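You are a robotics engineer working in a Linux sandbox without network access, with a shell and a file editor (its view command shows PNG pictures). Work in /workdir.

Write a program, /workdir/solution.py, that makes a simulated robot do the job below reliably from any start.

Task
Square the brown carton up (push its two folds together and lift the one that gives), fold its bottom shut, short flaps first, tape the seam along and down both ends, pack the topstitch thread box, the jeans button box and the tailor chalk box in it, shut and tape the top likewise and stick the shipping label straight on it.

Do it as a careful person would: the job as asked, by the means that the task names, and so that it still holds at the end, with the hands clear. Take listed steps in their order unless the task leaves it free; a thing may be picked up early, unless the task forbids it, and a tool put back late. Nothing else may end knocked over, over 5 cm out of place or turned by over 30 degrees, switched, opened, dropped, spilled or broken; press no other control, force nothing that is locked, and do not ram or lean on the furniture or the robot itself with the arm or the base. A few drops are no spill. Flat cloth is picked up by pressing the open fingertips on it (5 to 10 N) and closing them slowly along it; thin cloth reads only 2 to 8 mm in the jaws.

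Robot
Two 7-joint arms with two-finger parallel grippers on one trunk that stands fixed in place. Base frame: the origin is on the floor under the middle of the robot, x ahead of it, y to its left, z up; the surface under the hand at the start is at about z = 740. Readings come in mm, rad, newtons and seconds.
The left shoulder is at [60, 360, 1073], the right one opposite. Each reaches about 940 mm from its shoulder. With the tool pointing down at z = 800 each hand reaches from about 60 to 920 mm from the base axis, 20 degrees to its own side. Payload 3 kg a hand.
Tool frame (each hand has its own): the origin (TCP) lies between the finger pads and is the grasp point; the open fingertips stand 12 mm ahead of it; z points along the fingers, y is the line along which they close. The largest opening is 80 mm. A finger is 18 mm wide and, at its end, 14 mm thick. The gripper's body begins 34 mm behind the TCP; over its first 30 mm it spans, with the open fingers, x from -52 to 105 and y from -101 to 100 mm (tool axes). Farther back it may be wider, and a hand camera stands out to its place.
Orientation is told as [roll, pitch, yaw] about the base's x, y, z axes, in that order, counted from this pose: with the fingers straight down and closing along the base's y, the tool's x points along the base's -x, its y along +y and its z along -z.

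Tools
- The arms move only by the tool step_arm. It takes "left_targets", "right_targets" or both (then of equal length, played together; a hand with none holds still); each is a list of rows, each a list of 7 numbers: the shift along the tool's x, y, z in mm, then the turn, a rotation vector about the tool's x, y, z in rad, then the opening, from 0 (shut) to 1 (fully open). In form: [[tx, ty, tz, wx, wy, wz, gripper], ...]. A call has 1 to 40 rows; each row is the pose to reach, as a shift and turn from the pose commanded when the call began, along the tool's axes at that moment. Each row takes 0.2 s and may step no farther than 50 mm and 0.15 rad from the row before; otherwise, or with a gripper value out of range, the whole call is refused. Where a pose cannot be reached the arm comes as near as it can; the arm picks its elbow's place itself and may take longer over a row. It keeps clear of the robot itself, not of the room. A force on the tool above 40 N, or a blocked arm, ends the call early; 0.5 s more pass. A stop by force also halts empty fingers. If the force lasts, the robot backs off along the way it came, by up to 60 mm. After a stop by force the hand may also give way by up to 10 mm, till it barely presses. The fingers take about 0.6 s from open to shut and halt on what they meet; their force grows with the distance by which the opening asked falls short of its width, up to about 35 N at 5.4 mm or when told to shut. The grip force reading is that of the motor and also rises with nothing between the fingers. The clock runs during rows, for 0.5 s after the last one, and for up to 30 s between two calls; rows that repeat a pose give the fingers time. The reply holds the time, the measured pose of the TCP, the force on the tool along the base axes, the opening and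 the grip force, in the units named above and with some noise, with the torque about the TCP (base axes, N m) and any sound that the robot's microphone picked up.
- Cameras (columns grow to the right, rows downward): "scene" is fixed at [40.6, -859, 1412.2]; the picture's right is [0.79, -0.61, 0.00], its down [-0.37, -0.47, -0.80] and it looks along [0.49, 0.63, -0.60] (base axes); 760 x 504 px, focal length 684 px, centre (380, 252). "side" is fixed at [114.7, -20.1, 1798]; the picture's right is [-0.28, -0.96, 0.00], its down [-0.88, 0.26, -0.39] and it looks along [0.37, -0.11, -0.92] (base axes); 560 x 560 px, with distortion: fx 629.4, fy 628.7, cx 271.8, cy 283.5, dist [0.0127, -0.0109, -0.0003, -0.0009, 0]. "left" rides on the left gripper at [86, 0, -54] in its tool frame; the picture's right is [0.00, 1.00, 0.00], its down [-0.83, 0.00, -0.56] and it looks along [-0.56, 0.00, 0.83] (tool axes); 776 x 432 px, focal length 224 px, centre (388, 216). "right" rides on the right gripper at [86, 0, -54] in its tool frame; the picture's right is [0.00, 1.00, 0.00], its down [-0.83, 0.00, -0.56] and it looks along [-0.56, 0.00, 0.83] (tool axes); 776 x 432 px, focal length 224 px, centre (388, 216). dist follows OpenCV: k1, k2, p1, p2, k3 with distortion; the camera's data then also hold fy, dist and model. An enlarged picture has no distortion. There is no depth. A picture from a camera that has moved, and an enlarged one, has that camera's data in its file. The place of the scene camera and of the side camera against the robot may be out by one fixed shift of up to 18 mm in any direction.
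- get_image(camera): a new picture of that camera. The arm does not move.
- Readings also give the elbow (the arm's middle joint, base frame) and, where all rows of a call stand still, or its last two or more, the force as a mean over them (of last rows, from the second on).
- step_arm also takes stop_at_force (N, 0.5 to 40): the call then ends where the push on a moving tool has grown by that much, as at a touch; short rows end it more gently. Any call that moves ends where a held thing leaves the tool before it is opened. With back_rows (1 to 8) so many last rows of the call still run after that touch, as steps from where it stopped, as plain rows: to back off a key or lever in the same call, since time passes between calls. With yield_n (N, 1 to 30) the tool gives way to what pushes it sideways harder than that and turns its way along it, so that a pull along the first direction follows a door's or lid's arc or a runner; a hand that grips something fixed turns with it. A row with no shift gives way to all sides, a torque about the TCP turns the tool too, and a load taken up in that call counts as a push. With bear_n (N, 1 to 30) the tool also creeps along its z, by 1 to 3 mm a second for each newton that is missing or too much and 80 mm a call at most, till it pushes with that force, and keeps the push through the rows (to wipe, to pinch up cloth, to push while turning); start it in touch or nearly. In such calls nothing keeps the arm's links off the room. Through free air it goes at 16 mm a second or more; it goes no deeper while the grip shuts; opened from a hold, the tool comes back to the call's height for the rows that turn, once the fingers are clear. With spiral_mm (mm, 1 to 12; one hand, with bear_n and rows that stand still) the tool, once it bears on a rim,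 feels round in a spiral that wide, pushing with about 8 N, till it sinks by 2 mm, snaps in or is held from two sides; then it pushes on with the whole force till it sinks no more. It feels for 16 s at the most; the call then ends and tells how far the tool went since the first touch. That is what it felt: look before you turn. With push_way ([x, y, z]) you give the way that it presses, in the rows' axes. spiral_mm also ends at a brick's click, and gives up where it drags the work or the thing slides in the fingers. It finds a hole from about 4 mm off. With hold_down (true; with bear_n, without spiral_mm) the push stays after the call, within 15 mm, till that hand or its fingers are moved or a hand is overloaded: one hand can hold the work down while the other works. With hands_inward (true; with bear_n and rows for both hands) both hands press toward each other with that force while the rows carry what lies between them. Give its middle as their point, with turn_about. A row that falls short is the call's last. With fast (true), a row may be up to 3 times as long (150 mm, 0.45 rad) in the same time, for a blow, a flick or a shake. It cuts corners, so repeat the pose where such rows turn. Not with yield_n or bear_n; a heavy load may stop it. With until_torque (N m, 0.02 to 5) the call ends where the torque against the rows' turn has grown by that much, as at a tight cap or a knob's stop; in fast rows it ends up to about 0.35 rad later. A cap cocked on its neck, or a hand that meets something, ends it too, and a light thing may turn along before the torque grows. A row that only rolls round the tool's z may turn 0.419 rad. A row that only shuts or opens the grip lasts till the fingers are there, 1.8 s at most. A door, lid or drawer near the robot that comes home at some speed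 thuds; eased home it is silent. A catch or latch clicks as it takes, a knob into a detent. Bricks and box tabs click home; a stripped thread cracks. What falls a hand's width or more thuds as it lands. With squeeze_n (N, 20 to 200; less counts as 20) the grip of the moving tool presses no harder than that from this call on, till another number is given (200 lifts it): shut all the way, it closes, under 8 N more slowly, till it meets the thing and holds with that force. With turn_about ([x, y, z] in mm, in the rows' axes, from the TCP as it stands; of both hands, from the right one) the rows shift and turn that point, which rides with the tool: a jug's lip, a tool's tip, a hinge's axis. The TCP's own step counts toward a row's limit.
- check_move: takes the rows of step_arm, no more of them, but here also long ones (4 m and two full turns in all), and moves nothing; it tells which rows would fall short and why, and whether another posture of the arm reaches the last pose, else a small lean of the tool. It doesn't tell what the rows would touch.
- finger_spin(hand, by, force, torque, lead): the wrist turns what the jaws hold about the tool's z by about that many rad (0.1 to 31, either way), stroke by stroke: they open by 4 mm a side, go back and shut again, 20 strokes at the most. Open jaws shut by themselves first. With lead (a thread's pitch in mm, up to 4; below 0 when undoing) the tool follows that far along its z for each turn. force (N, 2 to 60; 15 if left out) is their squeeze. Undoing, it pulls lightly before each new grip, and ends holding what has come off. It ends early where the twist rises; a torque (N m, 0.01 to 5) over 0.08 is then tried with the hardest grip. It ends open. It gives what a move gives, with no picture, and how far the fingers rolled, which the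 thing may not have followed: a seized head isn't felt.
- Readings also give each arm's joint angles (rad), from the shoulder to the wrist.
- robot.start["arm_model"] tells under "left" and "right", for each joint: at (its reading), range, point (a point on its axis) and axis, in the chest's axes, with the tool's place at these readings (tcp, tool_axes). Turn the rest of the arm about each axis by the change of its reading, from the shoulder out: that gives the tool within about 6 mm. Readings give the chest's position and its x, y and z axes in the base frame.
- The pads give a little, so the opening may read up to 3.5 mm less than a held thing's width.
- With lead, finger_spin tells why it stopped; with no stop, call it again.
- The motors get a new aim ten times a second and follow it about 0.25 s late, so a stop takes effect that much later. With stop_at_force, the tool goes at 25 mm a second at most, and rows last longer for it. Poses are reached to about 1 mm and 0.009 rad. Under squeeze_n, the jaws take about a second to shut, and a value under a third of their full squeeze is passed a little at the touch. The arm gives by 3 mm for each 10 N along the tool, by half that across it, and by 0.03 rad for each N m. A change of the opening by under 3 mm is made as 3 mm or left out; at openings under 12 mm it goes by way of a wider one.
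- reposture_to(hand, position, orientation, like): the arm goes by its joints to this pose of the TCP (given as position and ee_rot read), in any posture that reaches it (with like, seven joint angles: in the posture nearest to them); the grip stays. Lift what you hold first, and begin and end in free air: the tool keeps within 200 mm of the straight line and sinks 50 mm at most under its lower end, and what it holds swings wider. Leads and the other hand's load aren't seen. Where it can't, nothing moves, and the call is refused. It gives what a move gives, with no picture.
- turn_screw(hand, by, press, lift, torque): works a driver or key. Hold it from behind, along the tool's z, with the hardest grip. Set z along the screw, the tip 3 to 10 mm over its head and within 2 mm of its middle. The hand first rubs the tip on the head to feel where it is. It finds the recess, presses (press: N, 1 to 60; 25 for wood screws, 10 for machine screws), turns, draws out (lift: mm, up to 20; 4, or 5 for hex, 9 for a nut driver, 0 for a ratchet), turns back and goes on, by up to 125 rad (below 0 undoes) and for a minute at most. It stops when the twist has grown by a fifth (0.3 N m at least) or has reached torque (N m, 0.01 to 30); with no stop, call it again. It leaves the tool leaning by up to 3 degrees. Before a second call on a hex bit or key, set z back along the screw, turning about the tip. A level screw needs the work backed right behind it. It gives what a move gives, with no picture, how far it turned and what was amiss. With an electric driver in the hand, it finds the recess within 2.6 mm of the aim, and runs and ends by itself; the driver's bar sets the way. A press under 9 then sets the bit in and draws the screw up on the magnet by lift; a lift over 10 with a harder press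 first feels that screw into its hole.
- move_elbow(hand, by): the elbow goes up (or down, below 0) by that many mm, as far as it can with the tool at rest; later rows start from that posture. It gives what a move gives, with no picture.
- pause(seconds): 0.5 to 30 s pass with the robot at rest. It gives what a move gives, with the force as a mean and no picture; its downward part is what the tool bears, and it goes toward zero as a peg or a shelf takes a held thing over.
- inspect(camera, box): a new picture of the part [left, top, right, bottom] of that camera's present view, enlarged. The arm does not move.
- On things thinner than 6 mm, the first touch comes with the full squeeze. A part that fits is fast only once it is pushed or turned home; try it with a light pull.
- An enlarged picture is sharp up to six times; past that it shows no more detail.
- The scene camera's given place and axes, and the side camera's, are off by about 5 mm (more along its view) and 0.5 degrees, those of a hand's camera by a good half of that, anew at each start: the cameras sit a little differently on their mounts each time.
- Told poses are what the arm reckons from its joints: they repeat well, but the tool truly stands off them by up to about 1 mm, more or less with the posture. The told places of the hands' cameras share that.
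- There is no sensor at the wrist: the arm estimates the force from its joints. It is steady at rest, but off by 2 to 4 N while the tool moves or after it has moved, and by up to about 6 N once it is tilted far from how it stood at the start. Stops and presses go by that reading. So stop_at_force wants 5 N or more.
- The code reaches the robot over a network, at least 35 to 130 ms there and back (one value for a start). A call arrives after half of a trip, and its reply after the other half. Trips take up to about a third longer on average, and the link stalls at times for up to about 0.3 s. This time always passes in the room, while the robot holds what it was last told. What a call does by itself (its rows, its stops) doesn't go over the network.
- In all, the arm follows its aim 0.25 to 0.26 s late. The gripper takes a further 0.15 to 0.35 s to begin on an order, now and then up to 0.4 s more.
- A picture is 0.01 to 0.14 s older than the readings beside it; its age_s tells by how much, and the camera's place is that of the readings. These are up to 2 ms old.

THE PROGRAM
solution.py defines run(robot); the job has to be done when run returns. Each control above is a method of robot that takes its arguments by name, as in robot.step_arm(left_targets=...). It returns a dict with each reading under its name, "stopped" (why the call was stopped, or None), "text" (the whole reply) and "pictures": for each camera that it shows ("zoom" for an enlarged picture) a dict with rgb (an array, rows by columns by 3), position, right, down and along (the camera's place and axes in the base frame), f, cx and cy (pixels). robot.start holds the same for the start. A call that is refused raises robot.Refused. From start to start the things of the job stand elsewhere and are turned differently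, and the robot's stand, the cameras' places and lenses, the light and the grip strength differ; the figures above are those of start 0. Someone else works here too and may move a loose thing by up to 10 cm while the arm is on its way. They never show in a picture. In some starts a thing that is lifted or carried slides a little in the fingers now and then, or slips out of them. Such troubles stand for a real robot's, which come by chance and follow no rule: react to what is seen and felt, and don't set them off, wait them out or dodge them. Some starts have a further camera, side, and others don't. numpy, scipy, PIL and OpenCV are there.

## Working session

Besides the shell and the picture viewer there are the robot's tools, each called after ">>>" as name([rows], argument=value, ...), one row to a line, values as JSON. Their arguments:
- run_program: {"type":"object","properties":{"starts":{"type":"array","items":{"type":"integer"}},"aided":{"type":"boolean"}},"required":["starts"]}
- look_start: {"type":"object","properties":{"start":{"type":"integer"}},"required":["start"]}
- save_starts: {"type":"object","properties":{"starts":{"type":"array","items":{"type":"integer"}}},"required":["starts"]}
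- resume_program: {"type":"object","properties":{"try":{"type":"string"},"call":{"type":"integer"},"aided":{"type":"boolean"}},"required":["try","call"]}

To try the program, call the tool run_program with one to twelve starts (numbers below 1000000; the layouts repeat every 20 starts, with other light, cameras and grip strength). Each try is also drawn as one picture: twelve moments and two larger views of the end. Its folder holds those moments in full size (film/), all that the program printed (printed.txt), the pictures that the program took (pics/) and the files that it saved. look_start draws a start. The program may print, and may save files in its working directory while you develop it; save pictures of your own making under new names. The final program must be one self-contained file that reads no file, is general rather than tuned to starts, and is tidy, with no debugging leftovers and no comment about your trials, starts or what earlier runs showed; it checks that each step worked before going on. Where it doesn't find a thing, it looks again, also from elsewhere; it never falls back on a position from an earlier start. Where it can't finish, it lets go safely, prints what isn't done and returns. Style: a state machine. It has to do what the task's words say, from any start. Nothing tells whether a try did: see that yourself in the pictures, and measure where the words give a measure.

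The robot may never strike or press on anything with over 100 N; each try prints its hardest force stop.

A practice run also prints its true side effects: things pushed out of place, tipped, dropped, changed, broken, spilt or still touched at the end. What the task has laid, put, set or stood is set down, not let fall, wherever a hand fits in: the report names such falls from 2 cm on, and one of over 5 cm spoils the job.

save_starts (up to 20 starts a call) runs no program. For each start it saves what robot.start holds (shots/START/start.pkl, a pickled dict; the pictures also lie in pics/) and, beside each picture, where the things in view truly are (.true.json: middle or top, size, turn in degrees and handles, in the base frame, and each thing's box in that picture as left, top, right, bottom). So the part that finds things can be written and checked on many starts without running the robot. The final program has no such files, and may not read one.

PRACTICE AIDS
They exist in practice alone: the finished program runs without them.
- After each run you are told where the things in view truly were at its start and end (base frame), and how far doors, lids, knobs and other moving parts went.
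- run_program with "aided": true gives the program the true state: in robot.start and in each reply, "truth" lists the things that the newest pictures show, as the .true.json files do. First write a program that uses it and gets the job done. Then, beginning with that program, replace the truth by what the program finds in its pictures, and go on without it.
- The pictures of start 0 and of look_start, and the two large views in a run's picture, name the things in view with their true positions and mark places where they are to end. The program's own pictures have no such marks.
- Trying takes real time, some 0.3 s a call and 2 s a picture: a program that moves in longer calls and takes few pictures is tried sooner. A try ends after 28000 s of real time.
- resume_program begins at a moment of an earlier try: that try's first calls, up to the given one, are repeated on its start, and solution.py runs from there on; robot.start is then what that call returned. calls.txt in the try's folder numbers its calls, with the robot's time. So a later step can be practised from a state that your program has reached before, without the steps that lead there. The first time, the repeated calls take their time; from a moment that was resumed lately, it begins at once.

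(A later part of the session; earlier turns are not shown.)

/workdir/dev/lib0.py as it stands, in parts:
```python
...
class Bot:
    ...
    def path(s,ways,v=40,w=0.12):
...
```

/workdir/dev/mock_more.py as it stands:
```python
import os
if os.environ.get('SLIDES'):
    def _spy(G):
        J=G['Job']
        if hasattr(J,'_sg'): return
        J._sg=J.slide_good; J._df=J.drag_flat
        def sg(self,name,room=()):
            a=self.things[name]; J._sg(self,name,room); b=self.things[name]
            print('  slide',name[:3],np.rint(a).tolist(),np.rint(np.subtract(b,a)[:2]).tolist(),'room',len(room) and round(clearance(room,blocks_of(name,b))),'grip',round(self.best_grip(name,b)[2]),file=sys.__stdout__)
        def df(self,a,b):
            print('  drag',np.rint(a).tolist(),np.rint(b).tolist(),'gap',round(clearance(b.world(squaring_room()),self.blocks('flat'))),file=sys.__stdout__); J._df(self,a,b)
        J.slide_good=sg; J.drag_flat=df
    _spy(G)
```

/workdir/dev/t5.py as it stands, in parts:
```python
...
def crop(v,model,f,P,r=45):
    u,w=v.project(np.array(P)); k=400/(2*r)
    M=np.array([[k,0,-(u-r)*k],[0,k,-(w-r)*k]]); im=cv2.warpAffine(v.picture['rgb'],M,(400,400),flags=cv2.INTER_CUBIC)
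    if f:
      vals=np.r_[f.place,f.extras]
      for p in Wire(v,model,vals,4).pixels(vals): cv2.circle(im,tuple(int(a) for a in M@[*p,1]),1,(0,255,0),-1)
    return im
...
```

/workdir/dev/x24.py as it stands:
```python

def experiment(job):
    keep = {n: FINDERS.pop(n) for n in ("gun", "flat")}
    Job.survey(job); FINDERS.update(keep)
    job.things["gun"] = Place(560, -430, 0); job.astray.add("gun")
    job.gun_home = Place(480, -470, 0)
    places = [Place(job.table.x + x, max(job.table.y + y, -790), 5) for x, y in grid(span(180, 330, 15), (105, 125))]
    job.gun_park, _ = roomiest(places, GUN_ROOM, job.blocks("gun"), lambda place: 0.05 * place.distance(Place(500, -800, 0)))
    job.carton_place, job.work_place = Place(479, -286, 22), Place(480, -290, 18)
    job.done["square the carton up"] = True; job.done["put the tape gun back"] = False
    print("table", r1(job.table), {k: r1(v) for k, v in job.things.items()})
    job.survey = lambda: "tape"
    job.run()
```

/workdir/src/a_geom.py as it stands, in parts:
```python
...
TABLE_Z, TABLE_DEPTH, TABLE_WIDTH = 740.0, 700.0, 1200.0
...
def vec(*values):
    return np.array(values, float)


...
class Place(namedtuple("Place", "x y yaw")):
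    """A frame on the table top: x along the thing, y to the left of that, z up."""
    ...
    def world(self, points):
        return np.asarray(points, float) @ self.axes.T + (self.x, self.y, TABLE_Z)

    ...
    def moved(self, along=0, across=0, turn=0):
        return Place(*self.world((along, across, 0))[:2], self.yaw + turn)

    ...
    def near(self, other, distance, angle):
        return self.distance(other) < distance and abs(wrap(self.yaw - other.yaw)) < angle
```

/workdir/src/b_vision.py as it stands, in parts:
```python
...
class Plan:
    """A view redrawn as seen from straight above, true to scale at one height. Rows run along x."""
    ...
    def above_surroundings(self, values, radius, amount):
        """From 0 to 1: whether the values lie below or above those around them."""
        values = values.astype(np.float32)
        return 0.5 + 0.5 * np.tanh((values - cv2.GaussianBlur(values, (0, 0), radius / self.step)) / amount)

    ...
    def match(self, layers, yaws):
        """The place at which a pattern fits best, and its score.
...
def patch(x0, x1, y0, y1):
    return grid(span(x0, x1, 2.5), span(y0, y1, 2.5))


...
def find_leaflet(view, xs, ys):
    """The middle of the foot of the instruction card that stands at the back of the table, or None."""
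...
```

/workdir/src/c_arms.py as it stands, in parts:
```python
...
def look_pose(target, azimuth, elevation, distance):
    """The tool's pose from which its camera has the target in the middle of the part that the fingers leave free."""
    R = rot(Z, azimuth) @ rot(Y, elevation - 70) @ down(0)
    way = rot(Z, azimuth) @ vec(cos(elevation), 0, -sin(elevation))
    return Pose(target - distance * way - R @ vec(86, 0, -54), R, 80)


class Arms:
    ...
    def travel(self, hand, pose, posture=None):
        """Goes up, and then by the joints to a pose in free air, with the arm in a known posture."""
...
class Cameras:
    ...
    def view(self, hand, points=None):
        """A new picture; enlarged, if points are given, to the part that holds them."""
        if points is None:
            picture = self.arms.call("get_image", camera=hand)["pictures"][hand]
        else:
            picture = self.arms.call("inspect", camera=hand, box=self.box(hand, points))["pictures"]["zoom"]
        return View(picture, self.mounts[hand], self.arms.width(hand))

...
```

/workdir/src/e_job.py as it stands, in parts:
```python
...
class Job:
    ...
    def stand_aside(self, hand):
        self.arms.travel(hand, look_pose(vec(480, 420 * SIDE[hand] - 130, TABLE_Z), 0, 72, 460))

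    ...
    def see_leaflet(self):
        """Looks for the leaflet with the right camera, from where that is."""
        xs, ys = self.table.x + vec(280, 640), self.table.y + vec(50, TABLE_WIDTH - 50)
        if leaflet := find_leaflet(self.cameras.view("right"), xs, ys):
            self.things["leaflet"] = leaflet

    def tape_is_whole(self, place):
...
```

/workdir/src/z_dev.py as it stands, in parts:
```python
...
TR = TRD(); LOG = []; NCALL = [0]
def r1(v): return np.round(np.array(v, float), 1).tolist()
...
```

View /workdir/v/a.png

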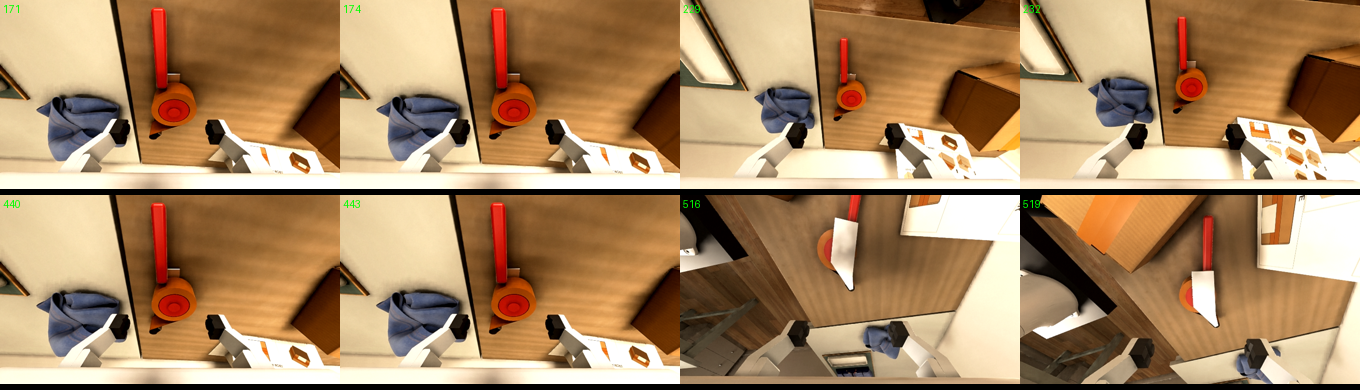

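```bash
cd /workdir; cat > dev/proof2.py <<'E'
# tail views picked by camera pose; last column: final view
import sys,glob,os,json,numpy as np
from PIL import Image,ImageDraw,ImageOps
def pics(d):
    out=[]
    for f in glob.glob(d+'/pics/*_zoom.json'):
        j=json.load(open(f)); out.append((int(os.path.basename(f).split('_')[0]),f[:-4]+'png',np.array(j['position']),np.array(j['along'])))
    return sorted(out,key=lambda t:t[0])
D=[d for d in sorted(glob.glob('/workdir/runs/%s_start*'%sys.argv[1])) if len(sys.argv)<3 or d.split('start')[1] in sys.argv[2].split(',')]
W,H=190,130; im=Image.new('RGB',(W*7,H*len(D)))
for r,d in enumerate(D):
    P=pics(d); ch=[]
    for i in range(2,len(P)-1):
        if P[i-1][0]==P[i-2][0]+1 and all(abs(np.degrees(np.arcsin(-t[3][2]))-39)<6 or abs(np.degrees(np.arcsin(-t[3][2]))-55)<9 for t in P[i:i+2]) and P[i][3][0]>0.05>P[i+1][3][0] and P[i][3][1]>0 and P[i+1][3][1]>0 and P[i+1][0]-P[i][0]<6: ch.append([P[i-1],P[i],P[i+1]])
    pairs=[P[i] for i in range(1,len(P)) if P[i][0]==P[i-1][0]+1]
    cells=(ch[0] if ch else [None]*3)+(ch[-1] if len(ch)>1 else [None]*3)+[pairs[-1]]
    for c,t in enumerate(cells):
        if t is None: continue
        p=Image.open(t[1]).convert('RGB'); w,h=p.size
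        p=p.crop((w*.18,h*.12,w*.82,h*.85)) if c in(0,3,6) else ImageOps.autocontrast(p.crop((w*.28,h*.2,w*.72,h*.8)),cutoff=(1,25),preserve_tone=True)
        p.thumbnail((W,H)); im.paste(p,(c*W,r*H)); ImageDraw.Draw(im).text((c*W+2,r*H+2),(d.split('_')[-1]+' x%d '%len(ch) if c==0 else '')+str(t[0]),fill=(0,255,0))
im.save('/workdir/v/a.png')
E
python3 dev/proof2.py 103 148,153
```

```text
(no output)
```

View /workdir/v/a.png

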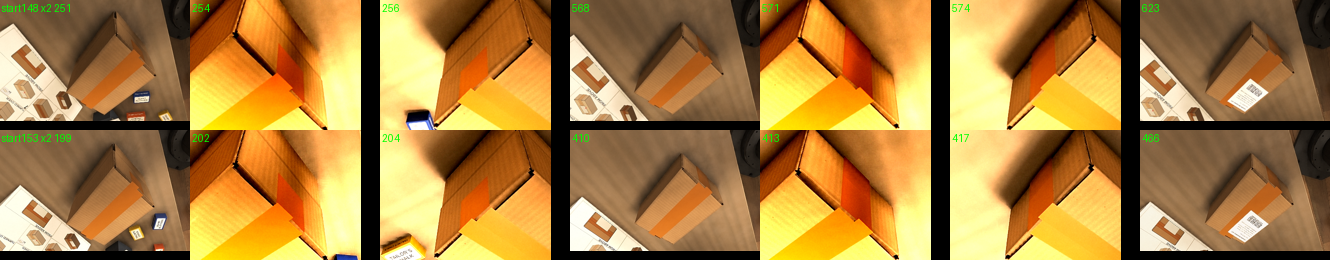

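>>> resume_program(try="103_start158", call=188, aided=true)

```text
start 158: the program ran to its end; ended at 738 s after 153 calls; force stops 0; side effects: kit leaflet is still touched; picture: runs/104_start158/film.png
truly, at the start (base frame, mm): brown carton middle [346.0, -50.0, 742.0], turned -87.0 degrees; topstitch thread box middle [487.0, 326.0, 757.0], turned 90.0 degrees; brown carton inside top [301.0, -53.0, 818.0], turned -87.0 degrees; jeans button box middle [377.0, 271.0, 755.0], turned -122.0 degrees; tailor chalk box middle [394.0, 134.0, 752.0], turned 82.0 degrees; shipping label middle [596.0, 195.0, 815.0], turned -79.0 degrees; label feeder middle [621.0, 200.0, 777.0], turned -79.0 degrees; carton leaflet middle [733.0, -147.0, 873.0], turned -94.0 degrees; brown carton back top flap middle [442.0, -196.0, 751.0], turned to 0.0 degrees (shut 90.0, open 0.0); brown carton front top flap middle [435.0, -46.0, 742.0], turned to 0.0 degrees (shut 90.0, open 0.0); brown carton left top flap middle [429.0, -11.0, 748.0], turned to 0.0 degrees (shut 90.0, open 0.0); brown carton back wall middle [353.0, -200.0, 751.0], turned to 178.0 degrees (shut 90.0, open 0.0); brown carton left wall middle [344.0, -15.0, 748.0], turned to 2.0 degrees (shut 90.0, open 0.0); brown carton back bottom flap middle [265.0, -205.0, 751.0], turned to 0.0 degrees (shut 90.0, open 0.0); brown carton front bottom flap middle [257.0, -55.0, 742.0], turned to 0.0 degrees (shut 90.0, open 0.0); brown carton left bottom flap middle [259.0, -20.0, 748.0], turned to 0.0 degrees (shut 90.0, open 0.0)
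truly, at the end (base frame, mm): brown carton middle [453.0, -213.0, 866.0], turned -158.0 degrees; topstitch thread box middle [487.0, 326.0, 757.0], turned 90.0 degrees; jeans button box middle [377.0, 271.0, 755.0], turned -122.0 degrees; tailor chalk box middle [394.0, 134.0, 752.0], turned 82.0 degrees; shipping label middle [596.0, 195.0, 815.0], turned -79.0 degrees; red tape gun middle [801.0, -458.0, 769.0], turned -58.0 degrees; brown carton left wall middle [583.0, -244.0, 866.0], turned to 87.4 degrees (shut 90.0, open 0.0); brown carton left top flap middle [582.0, -244.0, 782.0], turned to 1.5 degrees (shut 90.0, open 0.0); carton leaflet middle [807.0, -120.0, 873.0], turned -76.0 degrees; brown carton left bottom flap middle [547.0, -256.0, 910.0], turned to 95.3 degrees (shut 90.0, open 0.0); brown carton back wall middle [505.0, -358.0, 866.0], turned to 92.6 degrees (shut 90.0, open 0.0); brown carton back top flap middle [505.0, -358.0, 778.0], turned to 0.5 degrees (shut 90.0, open 0.0); brown carton back bottom flap middle [494.0, -330.0, 941.0], turned to 51.7 degrees (shut 90.0, open 0.0); brown carton front bottom flap middle [464.0, -241.0, 941.0], turned to 50.9 degrees (shut 90.0, open 0.0); brown carton front top flap middle [454.0, -214.0, 778.0], turned to 1.5 degrees (shut 90.0, open 0.0); brown carton right bottom flap middle [411.0, -315.0, 908.0], turned to 97.5 degrees (shut 90.0, open 0.0)
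truly, parts that move: brown carton back top flap turns from 90 (shut) to 0 (open) degrees: 0 at the start, -0.2 to 1.2 on the way, 0.5 at the end; brown carton front top flap turns from 90 (shut) to 0 (open) degrees: 0 at the start, 0 to 2 on the way, 1.5 at the end; brown carton left top flap turns from 90 (shut) to 0 (open) degrees: 0 at the start, 0 to 1.5 on the way, 1.5 at the end; brown carton back wall turns from 90 (shut) to 0 (open) degrees: 178 at the start, 45 to 178 on the way, 92.6 at the end; brown carton left wall turns from 90 (shut) to 0 (open) degrees: 2 at the start, 2 to 135 on the way, 87.4 at the end; brown carton back bottom flap turns from 90 (shut) to 0 (open) degrees: 0 at the start, -2 to 90.5 on the way, 51.7 at the end; brown carton front bottom flap turns from 90 (shut) to 0 (open) degrees: 0 at the start, 0 to 89.5 on the way, 50.9 at the end; brown carton left bottom flap turns from 90 (shut) to 0 (open) degrees: 0 at the start, 0 to 161.6 on the way, 95.3 at the end
table [237.0, -730.0, 0.0] {'leaflet': [749.0, -12.0, -10.0], 'label': [594.4, 195.4, 11.0], 'topstitch thread box': [484.7, 325.4, 90.0], 'jeans button box': [373.9, 269.2, 58.3], 'tailor chalk box': [393.0, 133.7, 82.1], 'gun': [560.0, -430.0, 0.0]}
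[16] tape   gun [636,-357,-64] raising 1 -81
   slide gun [636,-357,296] [811,-462,296] 10 [35,-5,67]
   [57] MOVED carton leaflet [749.0, -133.0, 873.0] [806.0, -120.0, 873.0] -76.0 0
   gun [802,-458,-58] raising 1 9
tape: the fingers came down on something
[72]   gun [802,-458,-58] raising 1 9
tape: the fingers came down on something
[93]   gun [803,-458,-58] raising 1 10
tape: the fingers came down on something
[114]   gun [803,-458,-58] raising 1 9
tape: the fingers came down on something
[135]   gun [802,-458,-58] raising 1 9
Traceback (most recent call last):
  File "solution.py", line 1629, in turn_gun_up
    self.grip_gun(place, raising[0], 20)
    ~~~~~~~~~~~~~^^^^^^^^^^^^^^^^^^^^^^^
  File "solution.py", line 1557, in grip_gun
    self.feel_down("right", grip._replace(opening=44), 4)
    ~~~~~~~~~~~~~~^^^^^^^^^^^^^^^^^^^^^^^^^^^^^^^^^^^^^^^
  File "solution.py", line 1382, in feel_down
    raise Setback("the fingers came down on something")
<run_path>.Setback: the fingers came down on something
stopped
END t=737 calls=151 fails=['tape', 'tape', 'tape', 'tape', 'tape']
```

```bash
cd /workdir; cp final_103.py solution.py
```

```text
(no output)
```

```bash
cd /workdir; grep -n -A14 "^def blocks_of" src/d_paths.py; grep -n -A22 "^def clearance" src/d_paths.py; grep -n -A22 "^def gun_handling" src/d_paths.py; grep -n -A8 "^def gun_outline\|^def gun_spots\|^def room_for" src/d_paths.py; python3 - <<'E'
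import pickle,numpy as np
L=pickle.load(open('/workdir/runs/104_start158/views.pkl','rb'))
last=None
for v in L:
    l=v['things'].get('leaflet'); t=v['truth'].get('carton leaflet')
    s=(l and tuple(np.round(l)), t and (t['centre'],t['yaw']))
    if s!=last: print(v['n'],v['hand'],s); last=s
E
```

```text
219:def blocks_of(name, place):
220-    """The room that a thing takes."""
221-    if name == "flat":
222-        return [Block(place.moved(75), 374, 256, 12)]
223-    if name in GOODS:
224-        return [Block(place, *GOODS[name].size)]
225-    if name == "label":
226-        return [Block(place.moved(22), 120, 120, FEEDER_HEIGHT + 2), Block(place, *LABEL_SIZE, FEEDER_HEIGHT + 2)]
227-    if name == "gun":
228-        return [Block(place.moved(-86, -15), 130, 24, 46), Block(place.moved(30, 10), 116, 108, 60),
229-                Block(place.moved(110, -32, -35), 100, 36, 57)]
230-    return [Block(place.moved(150), 300, 430, 270, 60)] if name == "leaflet" else []
231-
232-
233-def carton_block(place, flaps, stance):
238:def clearance(points, blocks):
239-    """About how far the nearest of the points is from the blocks."""
240-    least = 100.0
241-    for block in blocks:
242-        x, y, h = block.place.local(points).T
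243-        gaps = np.maximum(np.maximum(abs(x) - block.length / 2, abs(y) - block.width / 2), h - block.height)
244-        if block.slope:
245-            gaps = np.maximum(gaps, h * cos(block.slope) - (x + block.length / 2) * sin(block.slope))
246-        least = min(least, gaps.min())
247-    return least
248-
249-
250-def hand_points(pose):
251-    """Points on the fingers, body, camera and wrist of a hand."""
252-    half = (80 if pose.opening is None else pose.opening) / 2
253-    fingers = grid((-9, 9), (half, half + 14), (12, -5)), grid((-9, 9), [half + 26], [-25])
254-    parts = [*fingers, *(finger * (1, -1, 1) for finger in fingers), grid((-18, 18), span(-101, 101, 26), (-34, -110)),
255-             grid([-52], (-17, 17), (-47, -83)), grid((50, 78, 96, 113), (-18, 18), (-44, -88))]
256-    for x, y, radius, z in ((0, 0, 46, -115), (0, 0, 48, -180), (0, 0, 50, -245), (-44, 44, 26, -132)):
257-        parts.append(np.insert(circle(x, y, radius, 8), 2, z, 1))
258-    return np.vstack(parts) @ pose.R.T + pose.p
259-
260-
102:def gun_handling(place, rest):
103-    """What a gun that rests so needs next, and the poses of the right hand for that."""
104-    place, twist = unwound("right", place)
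105-    if rest == STANDING:
106-        R = down(0) if abs(twist) < TWIST - 35 else down(180) @ rot(Y, 25)
107-        return "toppling", [at(place, Pose(rot(X, a) @ vec(20, 24, 88) - 26 * Y, rot(X, a) @ R))
108-                            for a in (0, 15, 30, 45)]
109-    if abs(twist) > TWIST:
110-        reversed_grip = Pose(vec(-70, 16.5 * rest, 29), down(180))
111-        return "slewing", [at(place.moved(turn=-turn * np.sign(twist)), reversed_grip) for turn in (0, 28, 56)]
112-    if rest == OVERTURNED:
113-        return "raising", [at(place, gun_raised(rest, angle)) for angle in span(4, 66, 9)]
114-    return "taking", [at(place, GUN_GRIP)]
115-
116-
117-def gun_outline(rest):
118-    if rest == STANDING:
119-        return footprint(-140, 90, -29, 29)
120-    points = np.vstack([outline(130, 23)[::6] + (-86, 15.5), circle(35, -10, 54), circle(139, 49, 14),
121-                        circle(110, 32, 18)])
122-    return np.insert(points * (1, rest), 2, 0, 1)
123-
124-
117:def gun_outline(rest):
118-    if rest == STANDING:
119-        return footprint(-140, 90, -29, 29)
120-    points = np.vstack([outline(130, 23)[::6] + (-86, 15.5), circle(35, -10, 54), circle(139, 49, 14),
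121-                        circle(110, 32, 18)])
122-    return np.insert(points * (1, rest), 2, 0, 1)
123-
124-
125:def gun_spots(rest):
126-    """Where fingers can press on the lying gun to slide it."""
127-    return [vec(35, -5 * rest, 55), vec(-60, 16 * rest, 44), vec(-130, 16 * rest, 44)]
128-
129-
130-def toppled(place):
131-    """Where a standing gun comes to lie when it is rolled over onto its side plate."""
132-    return place.moved(0, -75, -21)
133-
--
308:def room_for(hand, poses, blocks):
309-    """An arm's room at these poses: from the blocks, from the end of its reach and from the right shoulder."""
310-    return min(min(clearance(arm_points(hand, pose), blocks), reach_left(hand, shifted(pose, 100 * Z)) - 8,
311-                   wrist_room(pose) - 255) for pose in poses)
312-
313-
314-def wrist_room(pose):
315-    """How far a wrist is from the axis of the right shoulder."""
316-    return norm((pose.p - 210 * pose.R[:, 2])[:2] - (60, -360))
5 right (None, None)
13 left ((np.float64(749.0), np.float64(-12.0), np.float64(-10.0)), None)
26 right ((np.float64(753.0), np.float64(4.0), np.float64(-12.0)), None)
42 left ((np.float64(753.0), np.float64(4.0), np.float64(-12.0)), ([749.0, -133.0, 873.0], -91.0))
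62 right ((np.float64(753.0), np.float64(4.0), np.float64(-12.0)), ([806.0, -120.0, 873.0], -76.0))
83 right ((np.float64(797.0), np.float64(96.0), np.float64(0.0)), ([806.0, -120.0, 873.0], -76.0))
104 right ((np.float64(793.0), np.float64(80.0), np.float64(0.0)), ([806.0, -120.0, 873.0], -76.0))
146 right ((np.float64(797.0), np.float64(96.0), np.float64(0.0)), ([806.0, -120.0, 873.0], -76.0))
```

View /workdir/runs/104_start158/film.png

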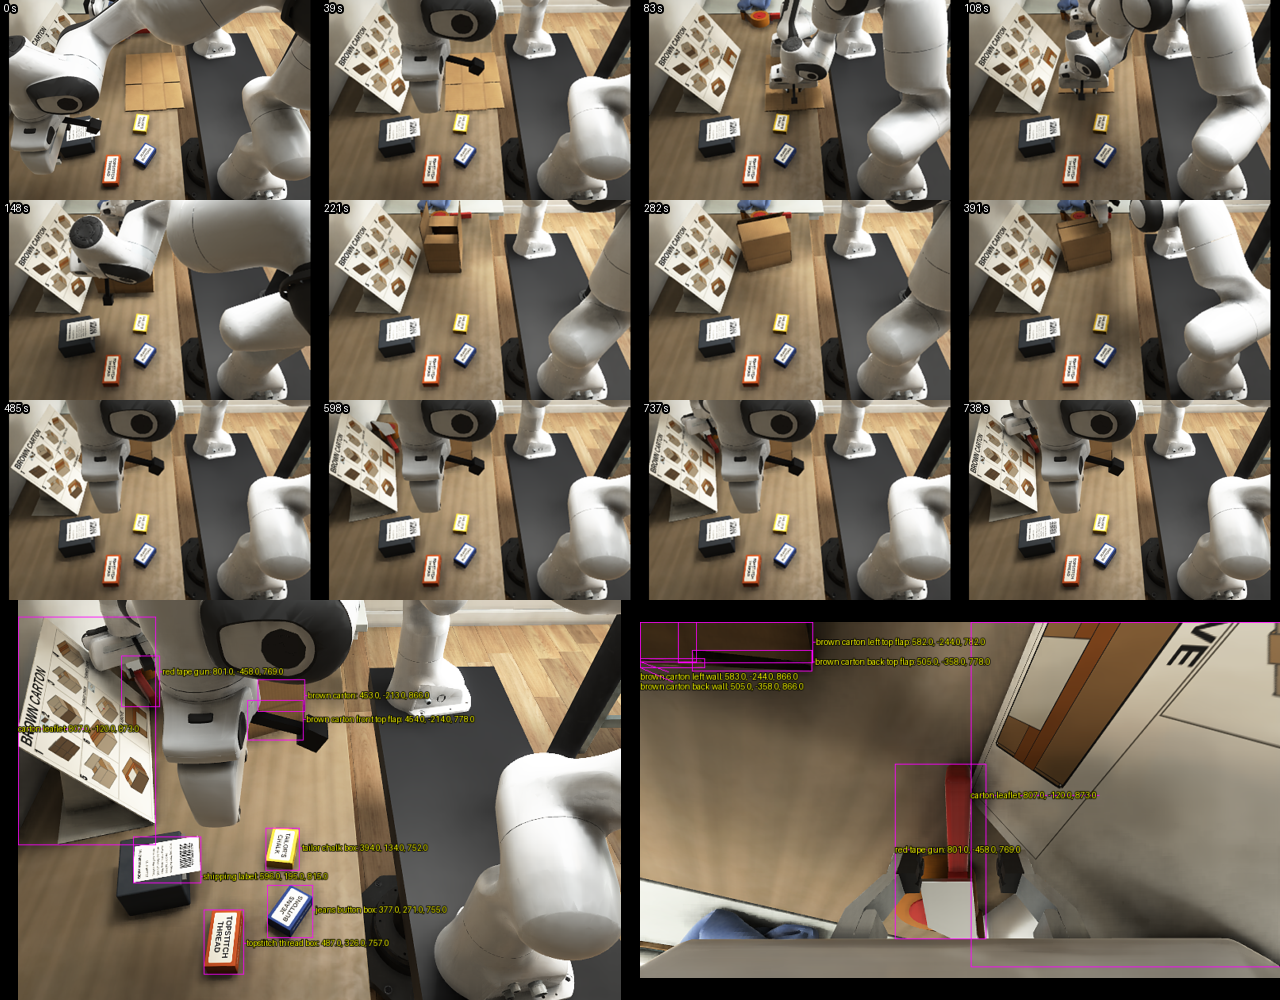

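```bash
cd /workdir; cat > dev/x25.py <<'E'

def leaf(view, xs, ys):
    plan = Plan(view, xs, ys, 5, 4)
    white = plan.white() * plan.above_surroundings(plan.log[..., 1], 40, 0.2)
    ends = np.vstack([patch(2, 8, -245, -225), patch(2, 8, 225, 245)])
    layers = [(white, patch(4, 9, -205, 205)), (1 - white, patch(-14, -6, -205, 205)), (1 - white, ends)]
    s, p = plan.match(layers, range(-24, 25, 2)); return round(float(s), 2), r1(p)
def experiment(job):
    job.table = Place(237, -730, 0); x, y = 479 - 237, -286 + 730
    xs, ys = job.table.x + vec(280, 640), job.table.y + vec(50, TABLE_WIDTH - 50)
    job.stand_aside("left")
    for pt, az in (((250, 330), 0), ((x + 175, y), 100), ((x + 175, y - 60), 60), ((x + 220, y + 60), 45), ((x + 260, y + 40), 0), ((x + 220, y + 100), 20), ((x + 200, y + 60), 80)):
        job.arms.travel("right", look_pose(job.table.moved(*pt).world((0, 0, 0)), az, 72, 460))
        v = job.cameras.view("right"); t = TR.get("carton leaflet")
        print(pt, az, np.rint(job.arms.aim["right"].p), leaf(v, xs, ys), t and (t["centre"], t["yaw"]))
E
dev/build exp=x25; grep -n -B2 -A6 "see_leaflet()" src/e_job.py
```

```text
283-            sightings += [Sighting(hand, name, found) for name, found in fits.items() if found]
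284-            if "leaflet" not in self.things and hand == "right":
285:                self.see_leaflet()
286-        if missing := set(FINDERS) - {each.name for each in sightings}:
287-            raise Setback(f"not found: {', '.join(missing)}")
288-        sightings = sum((agreeing([each for each in sightings if each.name == name]) for name in FINDERS), [])
289-        pads = {hand: find_pads(picture, pose.p, pose.R) for hand, (picture, pose) in self.cameras.first.items()}
290-        self.cameras.mounts, places = calibrate(sightings, pads)
291-        self.things.update(places)
--
684-            self.stand_aside("left")
685-            self.view_from(*STATIONS[1])
686:            self.see_leaflet()
687-            self.move_gun(self.gun_park)
688-        elif self.seen_at(self.work_place, 30, 9):
689-            if self.strips and min(carton.long) > 84:
690-                whole = self.done[SEALING[self.stance]] = self.tape_is_whole(carton.place)
691-                if whole or self.strips >= 3:
692-                    return "turn_over" if self.stance == BOTTOM_UP else "label"
```

>>> resume_program(try="103_start158", call=188, aided=true)

```text
start 158: the program ran to its end; ended at 436 s after 19 calls; force stops 0; side effects: none; picture: runs/105_start158/film.png
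truly, at the start (base frame, mm): brown carton middle [346.0, -50.0, 742.0], turned -87.0 degrees; topstitch thread box middle [487.0, 326.0, 757.0], turned 90.0 degrees; brown carton inside top [301.0, -53.0, 818.0], turned -87.0 degrees; jeans button box middle [377.0, 271.0, 755.0], turned -122.0 degrees; tailor chalk box middle [394.0, 134.0, 752.0], turned 82.0 degrees; shipping label middle [596.0, 195.0, 815.0], turned -79.0 degrees; label feeder middle [621.0, 200.0, 777.0], turned -79.0 degrees; carton leaflet middle [733.0, -147.0, 873.0], turned -94.0 degrees; brown carton back top flap middle [442.0, -196.0, 751.0], turned to 0.0 degrees (shut 90.0, open 0.0); brown carton front top flap middle [435.0, -46.0, 742.0], turned to 0.0 degrees (shut 90.0, open 0.0); brown carton left top flap middle [429.0, -11.0, 748.0], turned to 0.0 degrees (shut 90.0, open 0.0); brown carton back wall middle [353.0, -200.0, 751.0], turned to 178.0 degrees (shut 90.0, open 0.0); brown carton left wall middle [344.0, -15.0, 748.0], turned to 2.0 degrees (shut 90.0, open 0.0); brown carton back bottom flap middle [265.0, -205.0, 751.0], turned to 0.0 degrees (shut 90.0, open 0.0); brown carton front bottom flap middle [257.0, -55.0, 742.0], turned to 0.0 degrees (shut 90.0, open 0.0); brown carton left bottom flap middle [259.0, -20.0, 748.0], turned to 0.0 degrees (shut 90.0, open 0.0)
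truly, at the end (base frame, mm): brown carton middle [453.0, -213.0, 866.0], turned -158.0 degrees; topstitch thread box middle [487.0, 326.0, 757.0], turned 90.0 degrees; brown carton inside top [482.0, -284.0, 911.0], turned -158.0 degrees; jeans button box middle [377.0, 271.0, 755.0], turned -122.0 degrees; tailor chalk box middle [394.0, 134.0, 752.0], turned 82.0 degrees; shipping label middle [596.0, 195.0, 815.0], turned -79.0 degrees; brown carton left bottom flap middle [547.0, -256.0, 910.0], turned to 95.3 degrees (shut 90.0, open 0.0); brown carton back bottom flap middle [494.0, -330.0, 941.0], turned to 51.7 degrees (shut 90.0, open 0.0); brown carton left wall middle [583.0, -244.0, 866.0], turned to 87.4 degrees (shut 90.0, open 0.0); brown carton front bottom flap middle [464.0, -241.0, 941.0], turned to 50.9 degrees (shut 90.0, open 0.0); brown carton back wall middle [505.0, -358.0, 866.0], turned to 92.6 degrees (shut 90.0, open 0.0); brown carton right bottom flap middle [411.0, -315.0, 908.0], turned to 97.5 degrees (shut 90.0, open 0.0); carton leaflet middle [749.0, -133.0, 873.0], turned -91.0 degrees; brown carton left top flap middle [582.0, -244.0, 782.0], turned to 1.5 degrees (shut 90.0, open 0.0); red tape gun middle [634.0, -357.0, 767.0], turned -65.0 degrees; brown carton back top flap middle [505.0, -358.0, 778.0], turned to 0.5 degrees (shut 90.0, open 0.0)
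truly, parts that move: brown carton back top flap turns from 90 (shut) to 0 (open) degrees: 0 at the start, 0 to 0.5 on the way, 0.5 at the end; brown carton front top flap turns from 90 (shut) to 0 (open) degrees: 0 at the start, 0 to 1.5 on the way, 1.5 at the end; brown carton left top flap turns from 90 (shut) to 0 (open) degrees: 0 at the start, 0 to 1.5 on the way, 1.5 at the end; brown carton back wall turns from 90 (shut) to 0 (open) degrees: 178 at the start, 92.6 to 178 on the way, 92.6 at the end; brown carton left wall turns from 90 (shut) to 0 (open) degrees: 2 at the start, 2 to 87.4 on the way, 87.4 at the end; brown carton back bottom flap turns from 90 (shut) to 0 (open) degrees: 0 at the start, 0 to 51.7 on the way, 51.7 at the end; brown carton front bottom flap turns from 90 (shut) to 0 (open) degrees: 0 at the start, 0 to 50.9 on the way, 50.9 at the end; brown carton left bottom flap turns from 90 (shut) to 0 (open) degrees: 0 at the start, 0 to 95.3 on the way, 95.3 at the end
(250, 330) 0 [ 430. -401. 1121.] (0.67, [753.0, 16.0, -10.0]) None
(417, 444) 100 [ 666. -343. 1120.] (0.79, [705.0, 172.0, -20.0]) ([749.0, -133.0, 873.0], -91.0)
(417, 384) 60 [ 626. -397. 1121.] (0.76, [649.0, -208.0, 0.0]) ([749.0, -133.0, 873.0], -91.0)
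(462, 504) 45 [ 658. -267. 1120.] (0.77, [657.0, -52.0, -2.0]) ([749.0, -133.0, 873.0], -91.0)
(502, 484) 0 [ 681. -246. 1120.] (0.78, [657.0, -64.0, -2.0]) ([749.0, -133.0, 873.0], -91.0)
(462, 544) 20 [ 645. -206. 1121.] (0.78, [657.0, -60.0, -2.0]) ([749.0, -133.0, 873.0], -91.0)
(442, 504) 80 [ 669. -283. 1120.] (0.77, [653.0, -60.0, -2.0]) ([749.0, -133.0, 873.0], -91.0)
END t=436 calls=17 fails=[]
```

```bash
cd /workdir; cp final_103.py solution.py
```

```text
(no output)
```

```bash
cd /workdir; python3 - <<'E'
p='src/e_job.py'; s=open(p).read()
old='''        """Looks for the leaflet with the right camera, from where that is."""
'''
new='''        """Looks for the leaflet from where the right camera is. With its foot hidden, it may seem to have leapt."""
'''
assert s.count(old)==1; s=s.replace(old,new)
old='''        if leaflet := find_leaflet(self.cameras.view("right"), xs, ys):
            self.things["leaflet"] = leaflet
'''
new='''        leaflet = find_leaflet(self.cameras.view("right"), xs, ys)
        if leaflet and leaflet.near(self.things.get("leaflet", leaflet), 60, 15):
            self.things["leaflet"] = leaflet
'''
assert s.count(old)==1; open(p,'w').write(s.replace(old,new))
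p='dev/x24.py'; s=open(p).read()
s=s.replace('FINDERS.update(keep)\n','FINDERS.update(keep); job.things["leaflet"] = Place(641, -141, -4)\n'); open(p,'w').write(s)
E
dev/build maxfail=3 exp=x24
```

```text
(no output)
```

>>> resume_program(try="103_start158", call=188, aided=true)

```text
start 158: the program ran to its end; ended at 1579 s after 524 calls; force stops 1, the hardest at 40 N; side effects: none; picture: runs/106_start158/film.png
truly, at the start (base frame, mm): brown carton middle [346.0, -50.0, 742.0], turned -87.0 degrees; topstitch thread box middle [487.0, 326.0, 757.0], turned 90.0 degrees; brown carton inside top [301.0, -53.0, 818.0], turned -87.0 degrees; jeans button box middle [377.0, 271.0, 755.0], turned -122.0 degrees; tailor chalk box middle [394.0, 134.0, 752.0], turned 82.0 degrees; shipping label middle [596.0, 195.0, 815.0], turned -79.0 degrees; label feeder middle [621.0, 200.0, 777.0], turned -79.0 degrees; carton leaflet middle [733.0, -147.0, 873.0], turned -94.0 degrees; brown carton back top flap middle [442.0, -196.0, 751.0], turned to 0.0 degrees (shut 90.0, open 0.0); brown carton front top flap middle [435.0, -46.0, 742.0], turned to 0.0 degrees (shut 90.0, open 0.0); brown carton left top flap middle [429.0, -11.0, 748.0], turned to 0.0 degrees (shut 90.0, open 0.0); brown carton back wall middle [353.0, -200.0, 751.0], turned to 178.0 degrees (shut 90.0, open 0.0); brown carton left wall middle [344.0, -15.0, 748.0], turned to 2.0 degrees (shut 90.0, open 0.0); brown carton back bottom flap middle [265.0, -205.0, 751.0], turned to 0.0 degrees (shut 90.0, open 0.0); brown carton front bottom flap middle [257.0, -55.0, 742.0], turned to 0.0 degrees (shut 90.0, open 0.0); brown carton left bottom flap middle [259.0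, -20.0, 748.0], turned to 0.0 degrees (shut 90.0, open 0.0)
truly, at the end (base frame, mm): brown carton middle [492.0, -319.0, 792.0], turned -151.0 degrees; topstitch thread box middle [451.0, -256.0, 760.0], turned -61.0 degrees; tailor chalk box middle [451.0, -258.0, 819.0], turned -60.0 degrees; shipping label middle [467.0, -202.0, 845.0], turned -60.0 degrees; red tape gun middle [506.0, -626.0, 769.0], turned 5.0 degrees; small blue jeans middle [599.0, -866.0, 770.0], its own corners (two of the hem, then the upper outer ends) [[592.0, -855.0, 742.0], [516.0, -863.0, 746.0], [496.0, -920.0, 756.0], [593.0, -807.0, 801.0]], the middle of its top edge [602.0, -879.0, 776.0], 22% lying open; brown carton right wall middle [354.0, -308.0, 792.0], turned to 87.4 degrees (shut 90.0, open 0.0); brown carton front top flap middle [474.0, -286.0, 843.0], turned to 90.4 degrees (shut 90.0, open 0.0); brown carton front bottom flap middle [474.0, -286.0, 742.0], turned to 90.0 degrees (shut 90.0, open 0.0); brown carton right top flap middle [387.0, -289.0, 835.0], turned to 96.1 degrees (shut 90.0, open 0.0); brown carton right bottom flap middle [387.0, -289.0, 748.0], turned to 94.2 degrees (shut 90.0, open 0.0); label feeder middle [621.0, 200.0, 777.0], turned -79.0 degrees; brown carton back top flap middle [431.0, -222.0, 843.0], turned to 90.4 degrees (shut 90.0, open 0.0); brown carton back bottom flap middle [431.0, -222.0, 742.0], turned to 90.0 degrees (shut 90.0, open 0.0); brown carton left bottom flap middle [517.0, -219.0, 747.0], turned to 91.5 degrees (shut 90.0, open 0.0)
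truly, parts that move: brown carton back top flap turns from 90 (shut) to 0 (open) degrees: 0 at the start, -74.1 to 90.5 on the way, 90.4 at the end; brown carton front top flap turns from 90 (shut) to 0 (open) degrees: 0 at the start, -73.3 to 90.4 on the way, 90.4 at the end; brown carton left top flap turns from 90 (shut) to 0 (open) degrees: 0 at the start, 0 to 161.3 on the way, 94.6 at the end; brown carton back wall turns from 90 (shut) to 0 (open) degrees: 178 at the start, 92.5 to 178 on the way, 92.6 at the end; brown carton left wall turns from 90 (shut) to 0 (open) degrees: 2 at the start, 2 to 87.5 on the way, 87.4 at the end; brown carton back bottom flap turns from 90 (shut) to 0 (open) degrees: 0 at the start, 0 to 90.5 on the way, 90 at the end; brown carton front bottom flap turns from 90 (shut) to 0 (open) degrees: 0 at the start, 0 to 90.5 on the way, 90 at the end; brown carton left bottom flap turns from 90 (shut) to 0 (open) degrees: 0 at the start, 0 to 95.3 on the way, 91.5 at the end
30.0, 0.0]}
[16] tape   gun [636,-356,-64] raising 1 -90
   slide gun [636,-356,296] [706,-566,296] 7 [35,-5,67]
   close gun [705.9, -559.2, 294.7] 1 err [1.9, 3.8, -0.3]
   gun [706,-559,-65] raising 1 -14
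   slide gun [706,-559,295] [391,-594,295] 49 [35,-5,67]
   gun [395,-591,-64] raising 1 16
   [80] ['stopped in row 19 (right hand): the held thing left the tool']
       [422, 290, 1121, 0, 2, 0] [408, -578, 972, 1, 1, -3]
tape: what the hand held slipped out
[86]   close gun [470.3, -568.8, 280.3] 1 err [2.3, 3.2, -0.7]
   gun [470,-569,-80] raising 1 -51
   slide gun [470,-569,280] [365,-604,280] 49 [35,-5,67]
   [105] ['stopped in row 3 (right hand): the force on the tool passed its limit at 40 N (the readings are from after the']
       [422, 289, 1121, 0, 1, 0] [472, -606, 810, 0, 0, 0]
tape: the arm was stopped
[111]   gun [469,-571,-78] raising 1 -51
   slide gun [469,-571,282] [364,-606,282] 49 [35,-5,67]
   gun [367,-602,-78] raising 1 29
   gun [485,-575,-34] taking -1 2
   slide gun [485,-575,-34] [450,-575,-34] 49 [35,5,67]
   gun [452,-575,-34] taking -1 27
[177] <r> <rr> <r> <r> <rrrrrr> <r> <r> <rr> <s>[219]   tape 100 [100,100]
[231] turn_over[242]   work place [470.0, -240.0, 27.0]
[259] flare[270][276] pack[287][309]   [322] ['stopped in row 5 (left hand): the held thing left the tool']
       [375, 272, 875, 0, 1, 1] [423, -550, 1121, 1, 1, -1]
pack: what the hand held slipped out
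[328][352]   [366] SLID tailor chalk box [[-1, 0, 7]] w 51.7
[373][373] short_flaps[382][388] long_flaps[399][409][415] tape <r> <rr> <r> <rrrrrrr> <r> <r> <rsr> <s>[452]   tape 100 [100,100]
[465] label   label None
[490]   label (array([40., 38.,  0.]), np.float64(1.1), 0.99)
[496] press_label   label (array([40., 38.,  0.]), np.float64(1.0), 0.99)
[513] return_gun   [521] ['stopped in row 3 (right hand): the held thing left the tool']
       [422, 290, 1120, 0, 1, 1] [470, -645, 814, -1, 1, -1]
Traceback (most recent call last):
  File "solution.py", line 839, in by
    return self.go(hand, shifted(self.aim[hand], shift), **options)
           ~~~~~~~^^^^^^^^^^^^^^^^^^^^^^^^^^^^^^^^^^^^^^^^^^^^^^^^^
  File "solution.py", line 836, in go
    return self.move(only(hand, *poses), **options)
           ~~~~~~~~~^^^^^^^^^^^^^^^^^^^^^^^^^^^^^^^
  File "solution.py", line 829, in move
    raise Setback("what the hand held slipped out")
<run_path>.Setback: what the hand held slipped out
stopped
END t=1579 calls=522 fails=['tape', 'tape', 'pack', 'return_gun']
```

```bash
cd /workdir; cp final_103.py solution.py
```

```text
(no output)
```

```bash
cd /workdir; dev/build; timeout 280 python3 dev/mock.py 7,0,0 11,0.02,1 2>&1 | tail -3; dev/build final; python3 dev/lint.py; diff final_103.py solution.py; cp solution.py final_107.py; grep -c -E "open\(|pickle|truth|self\.note" solution.py
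```

```text
7 0.0 0 ok [] ['END t=0 calls=466 fails=[]']
11 0.02 1 ok [] ["ce_flat', 'tape', 'pack', 'pack', 'pack', 'label', 'label']"]
1405c1405,1409
<         """Looks for a thing all over the table."""
---
>         """Looks for a thing all over the table, and from both sides behind the standing carton."""
>         stations = list(STATIONS)
>         if self.carton_place:
>             x, y, _ = self.table.local(self.carton_place.world((0, 0, 0)))
>             stations += [("right", (x + 175, y), 100), ("right", (x + 175, y - 60), 60), ("left", (x + 130, y), -80)]
1408c1412
<         for hand, point, azimuth in STATIONS:
---
>         for hand, point, azimuth in stations:
1481c1485
<         """Looks for the leaflet with the right camera, from where that is."""
---
>         """Looks for the leaflet from where the right camera is. With its foot hidden, it may seem to have leapt."""
1483c1487,1488
<         if leaflet := find_leaflet(self.cameras.view("right"), xs, ys):
---
>         leaflet = find_leaflet(self.cameras.view("right"), xs, ys)
>         if leaflet and leaflet.near(self.things.get("leaflet", leaflet), 60, 15):
0
```

```bash
cd /workdir && cmp solution.py final_107.py && echo same && wc -l solution.py && python3 dev/lint.py | tail -5
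```

```text
same
2197 solution.py
```

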